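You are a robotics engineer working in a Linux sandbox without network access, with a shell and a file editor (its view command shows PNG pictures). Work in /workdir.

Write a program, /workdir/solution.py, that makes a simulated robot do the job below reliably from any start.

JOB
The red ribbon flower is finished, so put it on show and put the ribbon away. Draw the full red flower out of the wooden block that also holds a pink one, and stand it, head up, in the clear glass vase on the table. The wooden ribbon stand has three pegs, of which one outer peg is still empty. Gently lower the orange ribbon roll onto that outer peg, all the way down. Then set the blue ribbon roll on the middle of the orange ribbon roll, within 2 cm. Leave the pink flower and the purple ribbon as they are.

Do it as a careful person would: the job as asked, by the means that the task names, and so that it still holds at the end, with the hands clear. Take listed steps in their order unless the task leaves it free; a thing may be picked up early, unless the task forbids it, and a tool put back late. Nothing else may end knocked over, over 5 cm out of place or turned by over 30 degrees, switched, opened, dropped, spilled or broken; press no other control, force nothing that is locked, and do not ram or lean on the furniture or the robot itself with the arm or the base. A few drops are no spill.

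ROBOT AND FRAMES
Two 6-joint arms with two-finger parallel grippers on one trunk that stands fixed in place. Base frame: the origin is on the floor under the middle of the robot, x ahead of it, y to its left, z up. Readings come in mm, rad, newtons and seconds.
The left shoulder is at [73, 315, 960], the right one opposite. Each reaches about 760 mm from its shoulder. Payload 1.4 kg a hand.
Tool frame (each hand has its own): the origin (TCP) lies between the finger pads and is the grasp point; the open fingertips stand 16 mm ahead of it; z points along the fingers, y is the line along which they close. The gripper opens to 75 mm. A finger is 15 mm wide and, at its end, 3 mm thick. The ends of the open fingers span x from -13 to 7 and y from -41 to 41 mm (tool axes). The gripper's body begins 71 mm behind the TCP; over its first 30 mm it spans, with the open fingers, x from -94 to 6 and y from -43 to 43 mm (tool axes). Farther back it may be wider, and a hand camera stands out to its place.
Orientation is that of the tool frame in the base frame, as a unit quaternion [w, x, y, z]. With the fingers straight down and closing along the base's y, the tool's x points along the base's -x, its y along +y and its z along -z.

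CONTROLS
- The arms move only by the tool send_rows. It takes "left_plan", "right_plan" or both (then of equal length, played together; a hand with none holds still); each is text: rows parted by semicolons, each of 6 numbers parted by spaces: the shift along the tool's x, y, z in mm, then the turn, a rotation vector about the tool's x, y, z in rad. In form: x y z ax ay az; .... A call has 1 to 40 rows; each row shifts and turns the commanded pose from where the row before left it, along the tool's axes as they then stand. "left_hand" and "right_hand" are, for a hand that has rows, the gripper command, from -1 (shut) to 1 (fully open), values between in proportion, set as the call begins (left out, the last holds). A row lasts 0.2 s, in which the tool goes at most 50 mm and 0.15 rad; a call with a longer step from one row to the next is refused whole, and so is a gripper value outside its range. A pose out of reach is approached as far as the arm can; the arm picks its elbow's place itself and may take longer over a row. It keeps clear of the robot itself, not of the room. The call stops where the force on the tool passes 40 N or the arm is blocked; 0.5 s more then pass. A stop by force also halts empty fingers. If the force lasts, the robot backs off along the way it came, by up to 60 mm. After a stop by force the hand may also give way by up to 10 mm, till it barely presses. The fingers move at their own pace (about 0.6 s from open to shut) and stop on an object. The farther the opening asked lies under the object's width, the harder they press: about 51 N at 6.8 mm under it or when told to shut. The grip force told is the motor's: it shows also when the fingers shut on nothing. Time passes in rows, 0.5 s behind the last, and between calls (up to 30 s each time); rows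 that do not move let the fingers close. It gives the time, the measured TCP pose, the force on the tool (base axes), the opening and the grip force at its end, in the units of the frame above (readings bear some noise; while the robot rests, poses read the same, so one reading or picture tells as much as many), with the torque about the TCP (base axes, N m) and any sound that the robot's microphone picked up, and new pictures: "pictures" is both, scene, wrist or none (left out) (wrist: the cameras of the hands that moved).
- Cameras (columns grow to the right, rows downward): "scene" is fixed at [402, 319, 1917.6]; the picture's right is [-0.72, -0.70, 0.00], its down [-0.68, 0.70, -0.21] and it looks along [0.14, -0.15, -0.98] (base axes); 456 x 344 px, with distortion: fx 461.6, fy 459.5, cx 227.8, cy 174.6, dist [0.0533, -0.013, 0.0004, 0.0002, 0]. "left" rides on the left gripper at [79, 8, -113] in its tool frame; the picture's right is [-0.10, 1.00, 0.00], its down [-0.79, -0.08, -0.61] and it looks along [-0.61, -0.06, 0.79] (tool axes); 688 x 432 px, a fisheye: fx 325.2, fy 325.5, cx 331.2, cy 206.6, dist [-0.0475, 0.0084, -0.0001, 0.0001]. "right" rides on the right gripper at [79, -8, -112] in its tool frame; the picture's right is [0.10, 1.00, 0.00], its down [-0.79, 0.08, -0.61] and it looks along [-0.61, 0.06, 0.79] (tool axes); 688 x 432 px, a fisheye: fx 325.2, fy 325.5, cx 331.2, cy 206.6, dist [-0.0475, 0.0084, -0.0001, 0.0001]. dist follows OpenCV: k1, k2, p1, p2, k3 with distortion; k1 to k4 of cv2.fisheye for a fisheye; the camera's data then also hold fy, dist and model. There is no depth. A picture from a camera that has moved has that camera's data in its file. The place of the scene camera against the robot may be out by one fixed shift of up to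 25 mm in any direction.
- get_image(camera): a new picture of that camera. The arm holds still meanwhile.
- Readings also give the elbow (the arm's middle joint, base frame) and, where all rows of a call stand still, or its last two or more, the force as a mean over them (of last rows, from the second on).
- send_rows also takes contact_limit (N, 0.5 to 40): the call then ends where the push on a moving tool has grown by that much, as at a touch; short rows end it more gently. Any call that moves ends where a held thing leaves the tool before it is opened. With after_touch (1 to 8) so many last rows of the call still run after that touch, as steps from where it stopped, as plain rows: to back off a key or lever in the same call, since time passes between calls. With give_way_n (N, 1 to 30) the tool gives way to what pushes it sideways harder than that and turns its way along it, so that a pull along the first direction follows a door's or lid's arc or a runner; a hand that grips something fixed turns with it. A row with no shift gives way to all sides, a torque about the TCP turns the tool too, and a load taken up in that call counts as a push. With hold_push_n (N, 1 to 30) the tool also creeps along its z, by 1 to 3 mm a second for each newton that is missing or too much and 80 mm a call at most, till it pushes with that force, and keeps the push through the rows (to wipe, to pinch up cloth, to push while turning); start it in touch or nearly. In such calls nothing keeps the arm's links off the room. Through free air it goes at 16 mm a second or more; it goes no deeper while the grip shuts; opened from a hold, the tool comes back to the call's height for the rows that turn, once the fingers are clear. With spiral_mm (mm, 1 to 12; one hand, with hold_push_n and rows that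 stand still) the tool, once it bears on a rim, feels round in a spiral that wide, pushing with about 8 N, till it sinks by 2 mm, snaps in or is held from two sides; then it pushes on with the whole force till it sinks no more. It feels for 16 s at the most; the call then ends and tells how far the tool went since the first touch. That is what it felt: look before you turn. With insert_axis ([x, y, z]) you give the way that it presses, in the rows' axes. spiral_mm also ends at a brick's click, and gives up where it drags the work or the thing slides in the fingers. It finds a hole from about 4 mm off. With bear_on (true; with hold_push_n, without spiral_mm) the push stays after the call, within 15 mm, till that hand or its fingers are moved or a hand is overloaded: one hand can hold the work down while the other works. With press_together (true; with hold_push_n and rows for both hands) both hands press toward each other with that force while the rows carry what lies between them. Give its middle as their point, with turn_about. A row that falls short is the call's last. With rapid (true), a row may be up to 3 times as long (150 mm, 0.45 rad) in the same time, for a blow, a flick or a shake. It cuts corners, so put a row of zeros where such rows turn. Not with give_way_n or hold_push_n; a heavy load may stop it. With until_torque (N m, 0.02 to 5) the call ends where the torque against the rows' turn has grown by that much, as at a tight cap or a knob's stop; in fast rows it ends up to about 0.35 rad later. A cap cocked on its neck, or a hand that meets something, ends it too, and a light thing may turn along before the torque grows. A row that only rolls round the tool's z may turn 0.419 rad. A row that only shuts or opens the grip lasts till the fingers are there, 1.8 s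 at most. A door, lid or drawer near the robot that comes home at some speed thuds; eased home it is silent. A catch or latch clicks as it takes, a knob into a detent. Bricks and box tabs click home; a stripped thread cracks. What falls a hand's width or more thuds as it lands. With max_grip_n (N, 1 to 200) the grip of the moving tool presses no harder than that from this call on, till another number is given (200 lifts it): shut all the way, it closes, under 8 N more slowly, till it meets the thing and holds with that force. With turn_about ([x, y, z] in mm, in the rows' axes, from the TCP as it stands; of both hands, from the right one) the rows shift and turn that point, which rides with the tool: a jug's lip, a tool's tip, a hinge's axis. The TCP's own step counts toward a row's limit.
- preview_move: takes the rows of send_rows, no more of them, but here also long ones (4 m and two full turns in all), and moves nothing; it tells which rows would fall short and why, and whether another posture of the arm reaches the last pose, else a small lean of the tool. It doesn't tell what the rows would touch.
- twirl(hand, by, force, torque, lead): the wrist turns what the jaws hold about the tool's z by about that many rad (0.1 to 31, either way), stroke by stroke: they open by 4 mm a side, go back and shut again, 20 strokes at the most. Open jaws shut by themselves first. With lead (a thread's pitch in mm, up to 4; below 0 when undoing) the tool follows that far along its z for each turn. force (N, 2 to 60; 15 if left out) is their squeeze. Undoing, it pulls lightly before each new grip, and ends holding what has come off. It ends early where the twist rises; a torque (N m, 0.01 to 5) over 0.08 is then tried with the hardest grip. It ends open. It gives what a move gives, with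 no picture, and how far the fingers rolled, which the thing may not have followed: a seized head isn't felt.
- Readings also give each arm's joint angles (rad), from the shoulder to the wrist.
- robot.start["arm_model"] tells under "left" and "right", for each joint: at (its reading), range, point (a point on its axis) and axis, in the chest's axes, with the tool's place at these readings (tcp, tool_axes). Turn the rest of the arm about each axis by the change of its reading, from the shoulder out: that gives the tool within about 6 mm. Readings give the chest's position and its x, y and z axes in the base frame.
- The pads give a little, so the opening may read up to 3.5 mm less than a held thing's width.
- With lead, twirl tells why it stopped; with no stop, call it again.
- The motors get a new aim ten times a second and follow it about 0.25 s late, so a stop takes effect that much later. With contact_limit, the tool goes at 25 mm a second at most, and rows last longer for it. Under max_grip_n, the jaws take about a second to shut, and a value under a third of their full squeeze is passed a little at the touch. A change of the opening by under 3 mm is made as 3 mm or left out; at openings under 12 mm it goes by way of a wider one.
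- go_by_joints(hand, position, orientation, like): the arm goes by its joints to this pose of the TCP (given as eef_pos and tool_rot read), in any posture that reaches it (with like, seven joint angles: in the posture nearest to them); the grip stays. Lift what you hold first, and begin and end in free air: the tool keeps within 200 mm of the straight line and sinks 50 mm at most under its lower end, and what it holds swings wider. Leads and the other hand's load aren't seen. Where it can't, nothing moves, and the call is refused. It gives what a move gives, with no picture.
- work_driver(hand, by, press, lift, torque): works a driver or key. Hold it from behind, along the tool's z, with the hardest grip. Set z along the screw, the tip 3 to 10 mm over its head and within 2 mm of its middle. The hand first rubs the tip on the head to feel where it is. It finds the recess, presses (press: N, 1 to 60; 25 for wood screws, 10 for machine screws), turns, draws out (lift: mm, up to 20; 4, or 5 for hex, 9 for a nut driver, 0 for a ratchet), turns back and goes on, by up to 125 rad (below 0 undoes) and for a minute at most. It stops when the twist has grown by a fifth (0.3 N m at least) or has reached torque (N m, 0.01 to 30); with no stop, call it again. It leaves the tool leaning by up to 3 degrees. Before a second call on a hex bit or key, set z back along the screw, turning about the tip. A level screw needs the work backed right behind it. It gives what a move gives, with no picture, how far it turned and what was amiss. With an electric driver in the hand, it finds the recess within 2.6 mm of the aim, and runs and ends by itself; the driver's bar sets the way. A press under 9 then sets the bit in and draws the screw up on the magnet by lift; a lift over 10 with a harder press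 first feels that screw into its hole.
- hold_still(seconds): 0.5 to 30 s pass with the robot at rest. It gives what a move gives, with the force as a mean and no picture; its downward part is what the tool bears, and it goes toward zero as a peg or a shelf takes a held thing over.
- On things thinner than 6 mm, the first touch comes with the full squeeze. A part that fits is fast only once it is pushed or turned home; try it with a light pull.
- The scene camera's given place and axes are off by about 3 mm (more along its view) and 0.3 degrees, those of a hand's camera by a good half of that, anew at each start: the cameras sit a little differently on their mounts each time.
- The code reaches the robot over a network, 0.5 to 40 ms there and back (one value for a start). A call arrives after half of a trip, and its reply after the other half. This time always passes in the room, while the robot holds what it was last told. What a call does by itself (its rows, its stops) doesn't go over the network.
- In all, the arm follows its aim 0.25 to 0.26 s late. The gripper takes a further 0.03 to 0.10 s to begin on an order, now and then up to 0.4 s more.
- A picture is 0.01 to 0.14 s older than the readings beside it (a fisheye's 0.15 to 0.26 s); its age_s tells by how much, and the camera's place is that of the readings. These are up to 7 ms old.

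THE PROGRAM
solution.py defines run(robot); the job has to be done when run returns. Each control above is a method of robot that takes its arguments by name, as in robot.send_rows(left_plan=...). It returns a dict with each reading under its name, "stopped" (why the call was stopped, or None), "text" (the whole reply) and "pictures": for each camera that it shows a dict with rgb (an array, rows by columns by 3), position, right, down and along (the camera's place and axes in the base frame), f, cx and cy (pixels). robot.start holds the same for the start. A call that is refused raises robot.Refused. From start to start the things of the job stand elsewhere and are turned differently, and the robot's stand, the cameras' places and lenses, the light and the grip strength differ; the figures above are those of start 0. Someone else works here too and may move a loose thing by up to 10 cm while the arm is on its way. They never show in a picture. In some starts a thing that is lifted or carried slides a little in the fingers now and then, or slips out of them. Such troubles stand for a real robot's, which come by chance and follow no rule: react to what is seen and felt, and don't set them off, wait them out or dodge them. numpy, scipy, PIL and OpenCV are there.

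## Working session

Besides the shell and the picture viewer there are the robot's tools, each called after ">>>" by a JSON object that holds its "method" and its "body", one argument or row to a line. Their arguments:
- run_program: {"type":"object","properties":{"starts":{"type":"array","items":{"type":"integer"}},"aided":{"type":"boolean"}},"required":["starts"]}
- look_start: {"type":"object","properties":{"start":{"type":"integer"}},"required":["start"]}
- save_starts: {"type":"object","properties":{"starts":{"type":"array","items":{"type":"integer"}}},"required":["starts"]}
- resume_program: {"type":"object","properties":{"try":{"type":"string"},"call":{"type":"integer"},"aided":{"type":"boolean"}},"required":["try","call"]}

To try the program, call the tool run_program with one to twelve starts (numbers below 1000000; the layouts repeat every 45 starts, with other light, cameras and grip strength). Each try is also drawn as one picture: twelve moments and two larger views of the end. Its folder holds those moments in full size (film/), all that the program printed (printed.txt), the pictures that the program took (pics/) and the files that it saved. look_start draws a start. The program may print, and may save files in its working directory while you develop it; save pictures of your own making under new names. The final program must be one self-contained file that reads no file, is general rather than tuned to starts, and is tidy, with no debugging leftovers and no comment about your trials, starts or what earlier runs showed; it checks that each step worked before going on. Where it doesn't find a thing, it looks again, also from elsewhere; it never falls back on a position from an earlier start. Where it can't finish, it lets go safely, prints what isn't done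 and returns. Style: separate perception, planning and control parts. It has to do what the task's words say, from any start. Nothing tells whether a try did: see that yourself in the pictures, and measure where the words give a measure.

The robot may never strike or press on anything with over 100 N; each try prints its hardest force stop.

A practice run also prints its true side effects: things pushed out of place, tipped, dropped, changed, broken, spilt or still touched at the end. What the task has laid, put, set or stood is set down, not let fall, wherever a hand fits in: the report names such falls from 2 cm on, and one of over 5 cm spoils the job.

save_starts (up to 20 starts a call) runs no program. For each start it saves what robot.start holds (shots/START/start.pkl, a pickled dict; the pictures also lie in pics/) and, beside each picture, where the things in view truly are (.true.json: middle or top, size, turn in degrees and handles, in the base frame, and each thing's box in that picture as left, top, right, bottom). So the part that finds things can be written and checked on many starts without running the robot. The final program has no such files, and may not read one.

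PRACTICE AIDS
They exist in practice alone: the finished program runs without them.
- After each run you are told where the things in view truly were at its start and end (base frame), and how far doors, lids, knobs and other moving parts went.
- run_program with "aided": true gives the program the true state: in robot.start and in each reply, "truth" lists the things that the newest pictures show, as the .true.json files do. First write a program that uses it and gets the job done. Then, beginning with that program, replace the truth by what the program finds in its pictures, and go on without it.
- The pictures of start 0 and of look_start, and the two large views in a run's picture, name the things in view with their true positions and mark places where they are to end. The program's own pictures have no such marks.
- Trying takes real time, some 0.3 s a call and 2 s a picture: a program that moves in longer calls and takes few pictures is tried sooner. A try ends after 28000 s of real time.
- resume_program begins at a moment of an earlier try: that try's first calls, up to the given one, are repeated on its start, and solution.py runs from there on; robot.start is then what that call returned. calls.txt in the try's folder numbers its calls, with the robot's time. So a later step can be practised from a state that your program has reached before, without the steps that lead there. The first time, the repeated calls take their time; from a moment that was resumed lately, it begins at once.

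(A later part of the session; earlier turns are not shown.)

>>> {"method": "run_program", "body": {
  "starts": [9044,13544,13521,13510,13506,13516]
}}

```text
start 9044: the program ran to its end; ended at 252 s after 161 calls; force stops 0; side effects: none; picture: runs/041_start9044/film.png
truly, at the start (base frame, mm): finished flower middle [521.0, 330.0, 868.0], turned -90.0 degrees; glass vase middle [374.0, 117.0, 825.0], turned 108.0 degrees; ribbon roll middle [369.0, -228.0, 772.0], turned -132.0 degrees; third ribbon stand peg top [530.0, -115.0, 776.0], turned -90.0 degrees; ribbon roll middle [375.0, -1.0, 772.0], turned -146.0 degrees; ribbon end middle [388.0, -244.0, 773.0], its own corners [[357.0, -253.0, 760.0], [401.0, -215.0, 760.0], [401.0, -215.0, 785.0], [357.0, -253.0, 785.0]], 14% lying open; glued petal middle [355.0, 356.0, 954.0], its own corners [[365.0, 353.0, 949.0], [358.0, 368.0, 962.0], [343.0, 361.0, 962.0], [350.0, 346.0, 949.0]], 84% lying open; glued petal middle [383.0, 353.0, 955.0], its own corners [[386.0, 342.0, 951.0], [395.0, 355.0, 965.0], [382.0, 365.0, 964.0], [373.0, 352.0, 950.0]], 78% lying open; glued petal middle [366.0, 350.0, 966.0], its own corners [[374.0, 347.0, 959.0], [373.0, 353.0, 979.0], [357.0, 353.0, 978.0], [358.0, 346.0, 958.0]], 42% lying open; finished flower middle [371.0, 330.0, 868.0], turned -90.0 degrees; glued petal middle [339.0, 333.0, 954.0], its own corners [[346.0, 341.0, 949.0], [331.0, 343.0, 963.0], [329.0, 326.0, 962.0], [345.0, 324.0, 949.0]], 84% lying open; glued petal middle [346.0, 330.0, 965.0], its own corners [[350.0, 338.0, 958.0], [343.0, 338.0, 977.0], [343.0, 322.0, 977.0], [350.0, 322.0, 958.0]], 44% lying open; glued petal middle [386.0, 330.0, 967.0], its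 own corners [[383.0, 322.0, 959.0], [389.0, 322.0, 979.0], [388.0, 338.0, 979.0], [383.0, 338.0, 959.0]], 37% lying open; glued petal middle [395.0, 326.0, 956.0], its own corners [[387.0, 319.0, 950.0], [402.0, 317.0, 965.0], [404.0, 333.0, 966.0], [390.0, 335.0, 950.0]], 80% lying open; glued petal middle [351.0, 306.0, 954.0], its own corners [[348.0, 316.0, 948.0], [339.0, 304.0, 963.0], [353.0, 294.0, 963.0], [362.0, 308.0, 950.0]], 82% lying open; glued petal middle [365.0, 311.0, 966.0], its own corners [[357.0, 314.0, 958.0], [356.0, 308.0, 978.0], [372.0, 307.0, 979.0], [374.0, 313.0, 959.0]], 38% lying open
truly, at the end (base frame, mm): finished flower middle [387.0, 126.0, 858.0], turned -14.0 degrees; glass vase middle [374.0, 117.0, 825.0], turned 108.0 degrees; ribbon roll middle [533.0, -114.0, 788.0], turned -65.0 degrees; third ribbon stand peg top [532.0, -115.0, 776.0], turned -90.0 degrees; ribbon roll middle [532.0, -115.0, 813.0], turned 174.0 degrees; glued petal middle [354.0, 356.0, 954.0], its own corners [[365.0, 353.0, 949.0], [358.0, 368.0, 962.0], [343.0, 361.0, 962.0], [350.0, 346.0, 949.0]], 86% lying open; glued petal middle [339.0, 333.0, 954.0], its own corners [[346.0, 341.0, 949.0], [331.0, 343.0, 963.0], [328.0, 326.0, 962.0], [345.0, 324.0, 949.0]], 86% lying open; glued petal middle [366.0, 350.0, 966.0], its own corners [[374.0, 347.0, 959.0], [373.0, 353.0, 979.0], [357.0, 352.0, 978.0], [358.0, 346.0, 958.0]], 42% lying open; glued petal middle [346.0, 330.0, 965.0], its own corners [[350.0, 338.0, 958.0], [343.0, 338.0, 977.0], [343.0, 322.0, 977.0], [350.0, 322.0, 958.0]], 44% lying open; glued petal middle [383.0, 353.0, 955.0], its own corners [[386.0, 342.0, 951.0], [395.0, 355.0, 965.0], [381.0, 365.0, 964.0], [373.0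, 352.0, 950.0]], 78% lying open; glued petal middle [351.0, 306.0, 954.0], its own corners [[348.0, 316.0, 948.0], [339.0, 304.0, 963.0], [353.0, 294.0, 963.0], [362.0, 308.0, 950.0]], 83% lying open; glued petal middle [386.0, 330.0, 967.0], its own corners [[383.0, 322.0, 959.0], [389.0, 322.0, 979.0], [388.0, 338.0, 979.0], [383.0, 338.0, 959.0]], 37% lying open; glued petal middle [365.0, 311.0, 966.0], its own corners [[357.0, 314.0, 958.0], [356.0, 308.0, 978.0], [372.0, 307.0, 979.0], [374.0, 313.0, 959.0]], 39% lying open; glued petal middle [394.0, 326.0, 956.0], its own corners [[387.0, 319.0, 950.0], [402.0, 317.0, 965.0], [404.0, 333.0, 966.0], [390.0, 335.0, 950.0]], 80% lying open; finished flower middle [371.0, 330.0, 868.0], turned -90.0 degrees; glued petal middle [376.0, 304.0, 955.0], its own corners [[366.0, 307.0, 950.0], [371.0, 292.0, 964.0], [386.0, 298.0, 965.0], [382.0, 313.0, 951.0]], 81% lying open

start 13544: the program ran to its end; ended at 193 s after 131 calls; force stops 0; side effects: none; picture: runs/041_start13544/film.png
truly, at the start (base frame, mm): finished flower middle [521.0, 330.0, 868.0], turned -90.0 degrees; glass vase middle [374.0, 117.0, 825.0], turned 108.0 degrees; ribbon roll middle [369.0, -228.0, 772.0], turned -132.0 degrees; third ribbon stand peg top [530.0, -115.0, 776.0], turned -90.0 degrees; ribbon roll middle [375.0, -1.0, 772.0], turned -146.0 degrees; ribbon end middle [388.0, -244.0, 773.0], its own corners [[357.0, -253.0, 760.0], [401.0, -215.0, 760.0], [401.0, -215.0, 785.0], [357.0, -253.0, 785.0]], 14% lying open; glued petal middle [355.0, 356.0, 954.0], its own corners [[365.0, 353.0, 949.0], [358.0, 368.0, 962.0], [343.0, 361.0, 962.0], [350.0, 346.0, 949.0]], 84% lying open; glued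 petal middle [383.0, 353.0, 955.0], its own corners [[386.0, 342.0, 951.0], [395.0, 355.0, 965.0], [382.0, 365.0, 964.0], [373.0, 352.0, 950.0]], 78% lying open; glued petal middle [366.0, 350.0, 966.0], its own corners [[374.0, 347.0, 959.0], [373.0, 353.0, 979.0], [357.0, 353.0, 978.0], [358.0, 346.0, 958.0]], 42% lying open; finished flower middle [371.0, 330.0, 868.0], turned -90.0 degrees; glued petal middle [339.0, 333.0, 954.0], its own corners [[346.0, 341.0, 949.0], [331.0, 343.0, 963.0], [329.0, 326.0, 962.0], [345.0, 324.0, 949.0]], 84% lying open; glued petal middle [346.0, 330.0, 965.0], its own corners [[350.0, 338.0, 958.0], [343.0, 338.0, 977.0], [343.0, 322.0, 977.0], [350.0, 322.0, 958.0]], 44% lying open; glued petal middle [386.0, 330.0, 967.0], its own corners [[383.0, 322.0, 959.0], [389.0, 322.0, 979.0], [388.0, 338.0, 979.0], [383.0, 338.0, 959.0]], 37% lying open; glued petal middle [395.0, 326.0, 956.0], its own corners [[387.0, 319.0, 950.0], [402.0, 317.0, 965.0], [404.0, 333.0, 966.0], [390.0, 335.0, 950.0]], 80% lying open; glued petal middle [351.0, 306.0, 954.0], its own corners [[348.0, 316.0, 948.0], [339.0, 304.0, 963.0], [353.0, 294.0, 963.0], [362.0, 308.0, 950.0]], 82% lying open; glued petal middle [365.0, 311.0, 966.0], its own corners [[357.0, 314.0, 958.0], [356.0, 308.0, 978.0], [372.0, 307.0, 979.0], [374.0, 313.0, 959.0]], 38% lying open
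truly, at the end (base frame, mm): finished flower middle [384.0, 131.0, 858.0], turned -1.0 degrees; glass vase middle [374.0, 117.0, 825.0], turned 108.0 degrees; ribbon roll middle [531.0, -114.0, 788.0], turned -60.0 degrees; third ribbon stand peg top [530.0, -115.0, 776.0], turned -90.0 degrees; ribbon roll middle [531.0, -116.0, 813.0], turned 170.0 degrees; glued petal middle [354.0, 356.0, 954.0], its own corners [[365.0, 353.0, 949.0], [358.0, 368.0, 962.0], [343.0, 361.0, 962.0], [350.0, 346.0, 949.0]], 85% lying open; glued petal middle [339.0, 333.0, 954.0], its own corners [[346.0, 341.0, 949.0], [331.0, 343.0, 963.0], [329.0, 326.0, 962.0], [345.0, 324.0, 949.0]], 84% lying open; glued petal middle [366.0, 350.0, 966.0], its own corners [[374.0, 347.0, 959.0], [373.0, 353.0, 979.0], [357.0, 353.0, 978.0], [358.0, 346.0, 958.0]], 42% lying open; glued petal middle [346.0, 330.0, 965.0], its own corners [[350.0, 338.0, 958.0], [343.0, 338.0, 977.0], [343.0, 322.0, 977.0], [350.0, 322.0, 958.0]], 44% lying open; glued petal middle [383.0, 353.0, 955.0], its own corners [[386.0, 342.0, 951.0], [395.0, 355.0, 965.0], [381.0, 365.0, 964.0], [373.0, 352.0, 950.0]], 78% lying open; glued petal middle [351.0, 306.0, 954.0], its own corners [[348.0, 316.0, 948.0], [339.0, 304.0, 963.0], [353.0, 294.0, 963.0], [362.0, 308.0, 950.0]], 82% lying open; glued petal middle [386.0, 330.0, 967.0], its own corners [[383.0, 322.0, 959.0], [389.0, 322.0, 979.0], [388.0, 338.0, 979.0], [383.0, 338.0, 959.0]], 37% lying open; glued petal middle [365.0, 311.0, 966.0], its own corners [[357.0, 314.0, 958.0], [356.0, 308.0, 978.0], [372.0, 307.0, 979.0], [374.0, 313.0, 959.0]], 39% lying open; glued petal middle [395.0, 326.0, 956.0], its own corners [[387.0, 319.0, 950.0], [402.0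, 317.0, 965.0], [404.0, 333.0, 966.0], [390.0, 335.0, 950.0]], 80% lying open; finished flower middle [371.0, 330.0, 868.0], turned -90.0 degrees; glued petal middle [376.0, 304.0, 955.0], its own corners [[366.0, 307.0, 950.0], [371.0, 292.0, 964.0], [387.0, 298.0, 965.0], [382.0, 313.0, 951.0]], 81% lying open

start 13521: the program ran to its end; ended at 202 s after 132 calls; force stops 0; side effects: none; picture: runs/041_start13521/film.png
truly, at the start (base frame, mm): finished flower middle [471.0, 280.0, 868.0], turned -90.0 degrees; glass vase middle [353.0, 169.0, 825.0], turned 131.0 degrees; ribbon roll middle [319.0, -178.0, 772.0], turned 65.0 degrees; third ribbon stand peg top [480.0, -165.0, 776.0], turned -90.0 degrees; ribbon roll middle [336.0, -55.0, 772.0], turned 60.0 degrees; glued petal middle [333.0, 303.0, 955.0], its own corners [[336.0, 292.0, 951.0], [345.0, 305.0, 965.0], [332.0, 315.0, 964.0], [323.0, 302.0, 950.0]], 78% lying open; finished flower middle [321.0, 280.0, 868.0], turned -90.0 degrees; glued petal middle [455.0, 306.0, 953.0], its own corners [[465.0, 303.0, 949.0], [458.0, 318.0, 962.0], [443.0, 311.0, 961.0], [450.0, 297.0, 948.0]], 86% lying open; glued petal middle [305.0, 306.0, 954.0], its own corners [[315.0, 303.0, 949.0], [308.0, 318.0, 962.0], [293.0, 311.0, 962.0], [300.0, 296.0, 949.0]], 84% lying open; glued petal middle [316.0, 300.0, 966.0], its own corners [[324.0, 297.0, 959.0], [323.0, 303.0, 979.0], [307.0, 303.0, 978.0], [308.0, 296.0, 958.0]], 42% lying open; glued petal middle [439.0, 284.0, 954.0], its own corners [[446.0, 291.0, 949.0], [431.0, 293.0, 963.0], [429.0, 277.0, 962.0], [445.0, 275.0, 949.0]], 83% lying open; glued petal middle [345.0, 276.0, 956.0], its own corners [[337.0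, 269.0, 950.0], [352.0, 267.0, 965.0], [354.0, 283.0, 966.0], [340.0, 285.0, 950.0]], 80% lying open; glued petal middle [336.0, 280.0, 967.0], its own corners [[333.0, 272.0, 959.0], [339.0, 272.0, 979.0], [338.0, 288.0, 979.0], [333.0, 288.0, 959.0]], 37% lying open; glued petal middle [466.0, 299.0, 966.0], its own corners [[475.0, 296.0, 959.0], [474.0, 302.0, 979.0], [457.0, 302.0, 978.0], [458.0, 296.0, 958.0]], 40% lying open; glued petal middle [483.0, 303.0, 956.0], its own corners [[486.0, 293.0, 951.0], [494.0, 305.0, 965.0], [480.0, 315.0, 965.0], [472.0, 303.0, 950.0]], 77% lying open; flower stand middle [400.0, 280.0, 785.0], turned -90.0 degrees
truly, at the end (base frame, mm): finished flower middle [365.0, 180.0, 858.0], turned -139.0 degrees; glass vase middle [352.0, 169.0, 825.0], turned 130.0 degrees; ribbon roll middle [481.0, -166.0, 788.0], turned 46.0 degrees; third ribbon stand peg top [480.0, -165.0, 776.0], turned -90.0 degrees; ribbon roll middle [480.0, -166.0, 814.0], turned 17.0 degrees; glued petal middle [303.0, 306.0, 953.0], its own corners [[314.0, 303.0, 949.0], [307.0, 318.0, 962.0], [292.0, 311.0, 961.0], [299.0, 296.0, 949.0]], 83% lying open; glued petal middle [314.0, 299.0, 966.0], its own corners [[323.0, 296.0, 959.0], [322.0, 302.0, 979.0], [306.0, 302.0, 978.0], [306.0, 296.0, 958.0]], 40% lying open; glued petal middle [332.0, 302.0, 955.0], its own corners [[335.0, 291.0, 951.0], [344.0, 304.0, 965.0], [331.0, 314.0, 964.0], [322.0, 302.0, 950.0]], 80% lying open; glued petal middle [287.0, 283.0, 954.0], its own corners [[295.0, 291.0, 949.0], [279.0, 293.0, 963.0], [277.0, 276.0, 962.0], [293.0, 274.0, 949.0]], 84% lying open; glued petal middle [295.0, 280.0, 965.0], its own corners [[298.0, 288.0, 958.0], [292.0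, 288.0, 977.0], [291.0, 272.0, 977.0], [298.0, 272.0, 958.0]], 44% lying open; glued petal middle [334.0, 280.0, 967.0], its own corners [[331.0, 271.0, 959.0], [337.0, 271.0, 979.0], [337.0, 288.0, 979.0], [331.0, 288.0, 959.0]], 39% lying open; glued petal middle [313.0, 261.0, 966.0], its own corners [[305.0, 264.0, 958.0], [304.0, 258.0, 978.0], [320.0, 257.0, 979.0], [322.0, 263.0, 959.0]], 40% lying open; glued petal middle [343.0, 275.0, 956.0], its own corners [[335.0, 268.0, 950.0], [350.0, 266.0, 965.0], [352.0, 282.0, 966.0], [338.0, 285.0, 950.0]], 80% lying open; glued petal middle [299.0, 256.0, 954.0], its own corners [[296.0, 266.0, 948.0], [287.0, 254.0, 963.0], [301.0, 244.0, 963.0], [310.0, 257.0, 950.0]], 78% lying open; finished flower middle [319.0, 279.0, 868.0], turned -91.0 degrees; glued petal middle [324.0, 253.0, 956.0], its own corners [[314.0, 257.0, 950.0], [319.0, 242.0, 964.0], [334.0, 248.0, 965.0], [330.0, 262.0, 951.0]], 79% lying open

start 13510: the program ran to its end; ended at 215 s after 137 calls; force stops 0; side effects: none; picture: runs/041_start13510/film.png
truly, at the start (base frame, mm): finished flower middle [571.0, 480.0, 868.0], turned -90.0 degrees; glass vase middle [491.0, 365.0, 825.0], turned -8.0 degrees; ribbon roll middle [422.0, -107.0, 772.0], turned -124.0 degrees; third ribbon stand peg top [580.0, 35.0, 776.0], turned -90.0 degrees; ribbon roll middle [411.0, 110.0, 772.0], turned 133.0 degrees; glued petal middle [389.0, 483.0, 954.0], its own corners [[396.0, 491.0, 949.0], [381.0, 493.0, 963.0], [379.0, 476.0, 962.0], [395.0, 474.0, 949.0]], 84% lying open; glued petal middle [405.0, 506.0, 954.0], its own corners [[415.0, 503.0, 949.0], [408.0, 518.0, 962.0], [393.0, 511.0, 962.0], [400.0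, 496.0, 949.0]], 84% lying open; glued petal middle [396.0, 480.0, 965.0], its own corners [[400.0, 488.0, 958.0], [393.0, 488.0, 977.0], [393.0, 472.0, 977.0], [400.0, 472.0, 958.0]], 44% lying open; finished flower middle [421.0, 480.0, 868.0], turned -90.0 degrees; ribbon end middle [443.0, -120.0, 773.0], its own corners [[413.0, -134.0, 760.0], [452.0, -90.0, 760.0], [452.0, -90.0, 785.0], [413.0, -134.0, 785.0]], 14% lying open; glued petal middle [416.0, 500.0, 966.0], its own corners [[424.0, 497.0, 959.0], [423.0, 503.0, 979.0], [407.0, 503.0, 978.0], [408.0, 496.0, 958.0]], 42% lying open; glued petal middle [401.0, 456.0, 954.0], its own corners [[398.0, 466.0, 948.0], [389.0, 454.0, 963.0], [403.0, 444.0, 963.0], [412.0, 458.0, 950.0]], 82% lying open; glued petal middle [433.0, 503.0, 955.0], its own corners [[436.0, 492.0, 951.0], [445.0, 505.0, 965.0], [432.0, 515.0, 964.0], [423.0, 502.0, 950.0]], 78% lying open; glued petal middle [415.0, 461.0, 966.0], its own corners [[407.0, 464.0, 958.0], [406.0, 458.0, 978.0], [422.0, 457.0, 979.0], [424.0, 463.0, 959.0]], 38% lying open; glued petal middle [436.0, 480.0, 967.0], its own corners [[433.0, 472.0, 959.0], [439.0, 472.0, 979.0], [438.0, 488.0, 979.0], [433.0, 488.0, 959.0]], 37% lying open; glued petal middle [426.0, 454.0, 955.0], its own corners [[416.0, 457.0, 950.0], [421.0, 442.0, 964.0], [437.0, 448.0, 965.0], [432.0, 463.0, 951.0]], 81% lying open
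truly, at the end (base frame, mm): finished flower middle [502.0, 376.0, 858.0], turned -1.0 degrees; glass vase middle [491.0, 365.0, 825.0], turned -8.0 degrees; ribbon roll middle [580.0, 35.0, 788.0], turned -67.0 degrees; third ribbon stand peg top [580.0, 35.0, 776.0], turned -90.0 degrees; ribbon roll middle [579.0, 34.0, 813.0], turned 155.0 degrees; glued petal middle [389.0, 483.0, 954.0], its own corners [[396.0, 491.0, 949.0], [381.0, 493.0, 963.0], [378.0, 476.0, 962.0], [394.0, 474.0, 949.0]], 86% lying open; glued petal middle [396.0, 480.0, 965.0], its own corners [[400.0, 488.0, 958.0], [393.0, 488.0, 977.0], [393.0, 472.0, 977.0], [400.0, 472.0, 958.0]], 44% lying open; glued petal middle [401.0, 456.0, 954.0], its own corners [[398.0, 466.0, 948.0], [389.0, 454.0, 963.0], [403.0, 444.0, 963.0], [412.0, 458.0, 950.0]], 83% lying open; glued petal middle [404.0, 506.0, 954.0], its own corners [[415.0, 503.0, 949.0], [408.0, 518.0, 962.0], [393.0, 511.0, 962.0], [400.0, 496.0, 949.0]], 85% lying open; glued petal middle [416.0, 500.0, 966.0], its own corners [[424.0, 497.0, 959.0], [423.0, 503.0, 979.0], [407.0, 502.0, 978.0], [408.0, 496.0, 958.0]], 41% lying open; glued petal middle [426.0, 454.0, 955.0], its own corners [[416.0, 457.0, 950.0], [421.0, 442.0, 964.0], [436.0, 448.0, 965.0], [432.0, 463.0, 951.0]], 81% lying open; glued petal middle [435.0, 480.0, 967.0], its own corners [[432.0, 472.0, 959.0], [438.0, 472.0, 979.0], [438.0, 488.0, 979.0], [433.0, 488.0, 959.0]], 37% lying open; glued petal middle [433.0, 503.0, 955.0], its own corners [[436.0, 492.0, 951.0], [445.0, 505.0, 965.0], [431.0, 514.0, 964.0], [423.0, 502.0, 950.0]], 77% lying open; glued petal middle [444.0, 476.0, 956.0], its own corners [[437.0, 469.0, 950.0], [452.0, 467.0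, 965.0], [453.0, 483.0, 966.0], [440.0, 485.0, 950.0]], 79% lying open; finished flower middle [420.0, 480.0, 868.0], turned -90.0 degrees; glued petal middle [508.0, 419.0, 939.0], its own corners [[516.0, 420.0, 930.0], [508.0, 433.0, 944.0], [500.0, 420.0, 952.0], [508.0, 407.0, 937.0]], 66% lying open

start 13506: the program ran to its end; ended at 273 s after 173 calls; force stops 0; side effects: none; picture: runs/041_start13506/film.png
truly, at the start (base frame, mm): finished flower middle [671.0, 380.0, 868.0], turned -90.0 degrees; glass vase middle [524.0, 219.0, 825.0], turned 127.0 degrees; ribbon roll middle [577.0, -138.0, 772.0], turned -9.0 degrees; third ribbon stand peg top [680.0, -65.0, 776.0], turned -90.0 degrees; ribbon roll middle [591.0, 74.0, 772.0], turned -2.0 degrees; glued petal middle [505.0, 406.0, 954.0], its own corners [[515.0, 403.0, 949.0], [508.0, 418.0, 962.0], [493.0, 411.0, 962.0], [500.0, 396.0, 949.0]], 84% lying open; glued petal middle [489.0, 383.0, 954.0], its own corners [[496.0, 391.0, 949.0], [481.0, 393.0, 963.0], [479.0, 376.0, 962.0], [495.0, 374.0, 949.0]], 84% lying open; ribbon end middle [580.0, -114.0, 773.0], its own corners [[605.0, -135.0, 760.0], [549.0, -118.0, 760.0], [548.0, -118.0, 785.0], [605.0, -135.0, 785.0]], 16% lying open; glued petal middle [497.0, 380.0, 965.0], its own corners [[500.0, 388.0, 958.0], [493.0, 388.0, 977.0], [493.0, 372.0, 977.0], [500.0, 372.0, 958.0]], 44% lying open; glued petal middle [516.0, 400.0, 966.0], its own corners [[524.0, 397.0, 959.0], [523.0, 403.0, 979.0], [507.0, 403.0, 978.0], [508.0, 396.0, 958.0]], 42% lying open; finished flower middle [521.0, 380.0, 868.0], turned -90.0 degrees; glued petal middle [533.0, 403.0, 955.0], its own corners [[536.0,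 392.0, 951.0], [545.0, 405.0, 965.0], [532.0, 415.0, 964.0], [523.0, 402.0, 950.0]], 78% lying open; glued petal middle [501.0, 356.0, 954.0], its own corners [[498.0, 366.0, 948.0], [489.0, 354.0, 963.0], [503.0, 344.0, 963.0], [512.0, 358.0, 950.0]], 82% lying open; glued petal middle [515.0, 361.0, 966.0], its own corners [[507.0, 364.0, 958.0], [506.0, 358.0, 978.0], [522.0, 357.0, 979.0], [524.0, 363.0, 959.0]], 38% lying open; glued petal middle [536.0, 380.0, 967.0], its own corners [[533.0, 372.0, 959.0], [539.0, 372.0, 979.0], [538.0, 388.0, 979.0], [533.0, 388.0, 959.0]], 37% lying open; glued petal middle [545.0, 376.0, 956.0], its own corners [[537.0, 369.0, 950.0], [552.0, 367.0, 965.0], [554.0, 383.0, 966.0], [540.0, 385.0, 950.0]], 80% lying open
truly, at the end (base frame, mm): finished flower middle [541.0, 220.0, 858.0], turned -19.0 degrees; glass vase middle [524.0, 218.0, 825.0], turned 126.0 degrees; ribbon roll middle [683.0, -64.0, 788.0], turned -73.0 degrees; third ribbon stand peg top [682.0, -64.0, 776.0], turned -89.0 degrees; ribbon roll middle [684.0, -64.0, 813.0], turned -16.0 degrees; glued petal middle [487.0, 383.0, 954.0], its own corners [[495.0, 391.0, 949.0], [480.0, 393.0, 962.0], [477.0, 376.0, 962.0], [493.0, 374.0, 949.0]], 85% lying open; glued petal middle [495.0, 380.0, 965.0], its own corners [[499.0, 388.0, 958.0], [492.0, 388.0, 977.0], [491.0, 372.0, 977.0], [498.0, 372.0, 958.0]], 42% lying open; glued petal middle [503.0, 406.0, 954.0], its own corners [[514.0, 403.0, 949.0], [507.0, 418.0, 962.0], [492.0, 411.0, 962.0], [499.0, 396.0, 949.0]], 83% lying open; glued petal middle [514.0, 399.0, 966.0], its own corners [[523.0, 396.0, 959.0], [522.0, 403.0, 979.0], [506.0, 402.0, 978.0], [507.0, 396.0, 958.0]], 40% lying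 open; glued petal middle [500.0, 356.0, 954.0], its own corners [[497.0, 366.0, 948.0], [488.0, 354.0, 963.0], [501.0, 344.0, 963.0], [511.0, 357.0, 950.0]], 79% lying open; glued petal middle [514.0, 361.0, 966.0], its own corners [[506.0, 364.0, 958.0], [504.0, 358.0, 978.0], [521.0, 357.0, 979.0], [522.0, 363.0, 959.0]], 39% lying open; glued petal middle [532.0, 402.0, 955.0], its own corners [[535.0, 392.0, 951.0], [544.0, 405.0, 965.0], [530.0, 414.0, 964.0], [522.0, 402.0, 950.0]], 79% lying open; glued petal middle [534.0, 380.0, 967.0], its own corners [[531.0, 371.0, 959.0], [537.0, 372.0, 979.0], [537.0, 388.0, 979.0], [531.0, 388.0, 959.0]], 39% lying open; glued petal middle [525.0, 354.0, 955.0], its own corners [[515.0, 357.0, 950.0], [520.0, 342.0, 964.0], [535.0, 348.0, 965.0], [531.0, 363.0, 951.0]], 78% lying open; finished flower middle [519.0, 380.0, 868.0], turned -90.0 degrees; glued petal middle [543.0, 376.0, 956.0], its own corners [[536.0, 368.0, 950.0], [550.0, 366.0, 965.0], [552.0, 383.0, 966.0], [538.0, 385.0, 950.0]], 80% lying open
Trouble: the blue roll is not seen well in the fingers

start 13516: the program ran to its end; ended at 206 s after 143 calls; force stops 0; side effects: none; picture: runs/041_start13516/film.png
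truly, at the start (base frame, mm): finished flower middle [521.0, 330.0, 868.0], turned -90.0 degrees; glass vase middle [424.0, 230.0, 825.0], turned -84.0 degrees; ribbon roll middle [365.0, -233.0, 772.0], turned -7.0 degrees; third ribbon stand peg top [530.0, -115.0, 776.0], turned -90.0 degrees; ribbon roll middle [392.0, 32.0, 772.0], turned -17.0 degrees; ribbon end middle [367.0, -208.0, 773.0], its own corners [[393.0, -229.0, 760.0], [336.0, -214.0, 760.0], [336.0, -214.0, 785.0], [393.0, -229.0, 785.0]], 16% lying open; glued petal middle [355.0, 356.0, 954.0], its own corners [[365.0, 353.0, 949.0], [358.0, 368.0, 962.0], [343.0, 361.0, 962.0], [350.0, 346.0, 949.0]], 84% lying open; glued petal middle [383.0, 353.0, 955.0], its own corners [[386.0, 342.0, 951.0], [395.0, 355.0, 965.0], [382.0, 365.0, 964.0], [373.0, 352.0, 950.0]], 78% lying open; glued petal middle [366.0, 350.0, 966.0], its own corners [[374.0, 347.0, 959.0], [373.0, 353.0, 979.0], [357.0, 353.0, 978.0], [358.0, 346.0, 958.0]], 42% lying open; glued petal middle [339.0, 333.0, 954.0], its own corners [[346.0, 341.0, 949.0], [331.0, 343.0, 963.0], [329.0, 326.0, 962.0], [345.0, 324.0, 949.0]], 84% lying open; finished flower middle [371.0, 330.0, 868.0], turned -90.0 degrees; glued petal middle [346.0, 330.0, 965.0], its own corners [[350.0, 338.0, 958.0], [343.0, 338.0, 977.0], [343.0, 322.0, 977.0], [350.0, 322.0, 958.0]], 44% lying open; glued petal middle [386.0, 330.0, 967.0], its own corners [[383.0, 322.0, 959.0], [389.0, 322.0, 979.0], [388.0, 338.0, 979.0], [383.0, 338.0, 959.0]], 37% lying open; glued petal middle [395.0, 326.0, 956.0], its own corners [[387.0, 319.0, 950.0], [402.0, 317.0, 965.0], [404.0, 333.0, 966.0], [390.0, 335.0, 950.0]], 80% lying open; glued petal middle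 [351.0, 306.0, 954.0], its own corners [[348.0, 316.0, 948.0], [339.0, 304.0, 963.0], [353.0, 294.0, 963.0], [362.0, 308.0, 950.0]], 82% lying open; glued petal middle [365.0, 311.0, 966.0], its own corners [[357.0, 314.0, 958.0], [356.0, 308.0, 978.0], [372.0, 307.0, 979.0], [374.0, 313.0, 959.0]], 38% lying open
truly, at the end (base frame, mm): finished flower middle [438.0, 240.0, 858.0], turned 8.0 degrees; glass vase middle [425.0, 230.0, 825.0], turned -85.0 degrees; ribbon roll middle [530.0, -115.0, 788.0], turned -58.0 degrees; third ribbon stand peg top [530.0, -115.0, 776.0], turned -90.0 degrees; ribbon roll middle [531.0, -116.0, 813.0], turned -20.0 degrees; glued petal middle [354.0, 356.0, 954.0], its own corners [[365.0, 353.0, 949.0], [357.0, 368.0, 962.0], [342.0, 361.0, 962.0], [350.0, 346.0, 949.0]], 85% lying open; glued petal middle [338.0, 333.0, 954.0], its own corners [[346.0, 341.0, 949.0], [330.0, 343.0, 962.0], [328.0, 326.0, 962.0], [344.0, 324.0, 949.0]], 86% lying open; glued petal middle [365.0, 350.0, 966.0], its own corners [[374.0, 346.0, 959.0], [373.0, 353.0, 979.0], [356.0, 352.0, 978.0], [357.0, 346.0, 958.0]], 43% lying open; glued petal middle [346.0, 330.0, 965.0], its own corners [[349.0, 338.0, 958.0], [343.0, 338.0, 977.0], [342.0, 322.0, 977.0], [349.0, 322.0, 958.0]], 43% lying open; glued petal middle [383.0, 352.0, 955.0], its own corners [[386.0, 342.0, 951.0], [395.0, 355.0, 965.0], [381.0, 364.0, 964.0], [373.0, 352.0, 950.0]], 78% lying open; glued petal middle [351.0, 306.0, 954.0], its own corners [[347.0, 316.0, 948.0], [339.0, 304.0, 963.0], [352.0, 294.0, 963.0], [362.0, 308.0, 950.0]], 84% lying open; glued petal middle [385.0, 330.0, 967.0], its own corners [[382.0, 322.0, 959.0], [388.0, 322.0, 979.0], [388.0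, 338.0, 979.0], [382.0, 338.0, 959.0]], 37% lying open; glued petal middle [364.0, 311.0, 966.0], its own corners [[357.0, 314.0, 958.0], [355.0, 308.0, 978.0], [372.0, 307.0, 979.0], [373.0, 313.0, 959.0]], 38% lying open; glued petal middle [394.0, 326.0, 956.0], its own corners [[387.0, 319.0, 950.0], [401.0, 317.0, 965.0], [403.0, 333.0, 966.0], [389.0, 335.0, 950.0]], 78% lying open; finished flower middle [370.0, 330.0, 868.0], turned -90.0 degrees; glued petal middle [376.0, 304.0, 955.0], its own corners [[366.0, 307.0, 950.0], [371.0, 292.0, 964.0], [386.0, 298.0, 965.0], [381.0, 313.0, 951.0]], 81% lying open
```

```bash
cd /workdir; wc -l src/*.py; pgrep -af fake2 | head; wc -l view/new_all.txt; grep -v "leeway -[0-9]* /park/travel $" view/new_all.txt | head -40
```

```text
  112 src/00_head.py
  100 src/10_view.py
  141 src/12_search.py
  261 src/14_outline.py
  258 src/20_plan.py
  139 src/22_tasks.py
  168 src/30_control.py
  514 src/40_job.py
 1693 total
50 view/new_all.txt
2109 L39 lrr        gap 29 /draw_flow leeway -11 /park/travel ['T:/park/travel:the right arm does not get there', 'T:/park/travel:the right arm does not get there']
2115 L 0 lll        gap -0  leeway 0 /park/travel 
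2182 L22 lrr        gap 29 /draw_flow leeway -10 /park/travel ['T:/park/travel:the right arm does not get there', 'T:/park/travel:the right arm does not get there']
```

```bash
cd /workdir; ls runs | tail -8; cat runs/041_start13506/printed.txt | tail -20; grep -n -i -E "TROUBLE|UNSETTLED|fit_held_roll" runs/041_start13506/calls.log | cut -c1-260 | head -30
```

```text
040_start9026
040_start9044
041_start13506
041_start13510
041_start13516
041_start13521
041_start13544
041_start9044
Trouble: the blue roll is not seen well in the fingers
97:   > fit_held_roll at [ 574.3 -140.1  805.9] lean [1.7 0.2] yaw -1 sup 0.87
103:   > fit_held_roll at [681.4 -69.  879.5] lean [1.  0.5] yaw -63 sup 0.79
110:   > fit_held_roll at [678.8 -63.7 867.4] lean [0.6 0.1] yaw -63 sup 0.79
116:   > fit_held_roll at [681.1 -67.5 864.8] lean [0.3 0. ] yaw -63 sup 0.77
122:   > fit_held_roll at [679.7 -68.3 862.2] lean [0.2 0.1] yaw -63 sup 0.77
129:   > fit_held_roll at [681.2 -69.1 855.6] lean [0.2 0.2] yaw -63 sup 0.79
135:   > fit_held_roll at [680.9 -69.3 849.8] lean [0.2 0.2] yaw -63 sup 0.76
141:   > fit_held_roll at [680.  -69.3 835.9] lean [0.4 0.3] yaw -63 sup 0.75
147:   > fit_held_roll at [680.  -69.4 824.6] lean [0.3 0.3] yaw -63 sup 0.76
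153:   > fit_held_roll at [680.6 -69.  814.3] lean [0.1 0.2] yaw -63 sup 0.76
159:   > fit_held_roll at [681.  -69.3 801.6] lean [0.1 0.1] yaw -63 sup 0.76
165:   > fit_held_roll at [680.6 -68.9 790.5] lean [0.  0.2] yaw -63 sup 0.77
171:   > fit_held_roll at [680.9 -68.4 779.8] lean [0.  0.1] yaw -63 sup 0.79
177:   > fit_held_roll at [680.4 -68.6 777. ] lean [-0.1 -0. ] yaw -63 sup 0.81
217:   > fit_held_roll at [586.2  67.1 792.8] lean [1.8 1.1] yaw -8 sup 0.86
223:   > fit_held_roll at [678.1 -66.3 883.2] lean [0.  0.1] yaw -26 sup 0.79
230:   > fit_held_roll at [681.2 -66.5 867. ] lean [-0.8 -0.3] yaw -24 sup 0.77
236:   > fit_held_roll at [681.5 -68.6 857.5] lean [-0.2 -2.7] yaw -21 sup 0.40
237:   > TROUBLE the blue roll is not seen well in the fingers
282:   > fit_held_roll at [591.3  70.4 792.1] lean [1.5 0.9] yaw -1 sup 0.80
288:   > fit_held_roll at [675.6 -66.4 879.5] lean [0.8 0. ] yaw -19 sup 0.80
295:   > fit_held_roll at [683.  -64.3 868.9] lean [-0.4 -0.5] yaw -23 sup 0.80
301:   > fit_held_roll at [680.9 -66.8 860.9] lean [-0.4 -0.8] yaw -25 sup 0.68
307:   > fit_held_roll at [680.  -67.9 859.1] lean [-0.7 -0.1] yaw -27 sup 0.51
314:   > fit_held_roll at [679.7 -67.8 852.2] lean [-2.9 -1.3] yaw -30 sup 0.86
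320:   > fit_held_roll at [679.  -67.9 842.5] lean [-1.7 -0.8] yaw -30 sup 0.85
326:   > fit_held_roll at [678.8 -68.1 831.5] lean [-1.4 -0.7] yaw -30 sup 0.86
332:   > fit_held_roll at [679.9 -67.8 823. ] lean [-1.6 -0.8] yaw -30 sup 0.83
338:   > fit_held_roll at [679.7 -67.6 810.7] lean [-1.6 -0.8] yaw -33 sup 0.79
344:   > fit_held_roll at [679.3 -67.9 804.5] lean [-1.7 -0.8] yaw -37 sup 0.76
```

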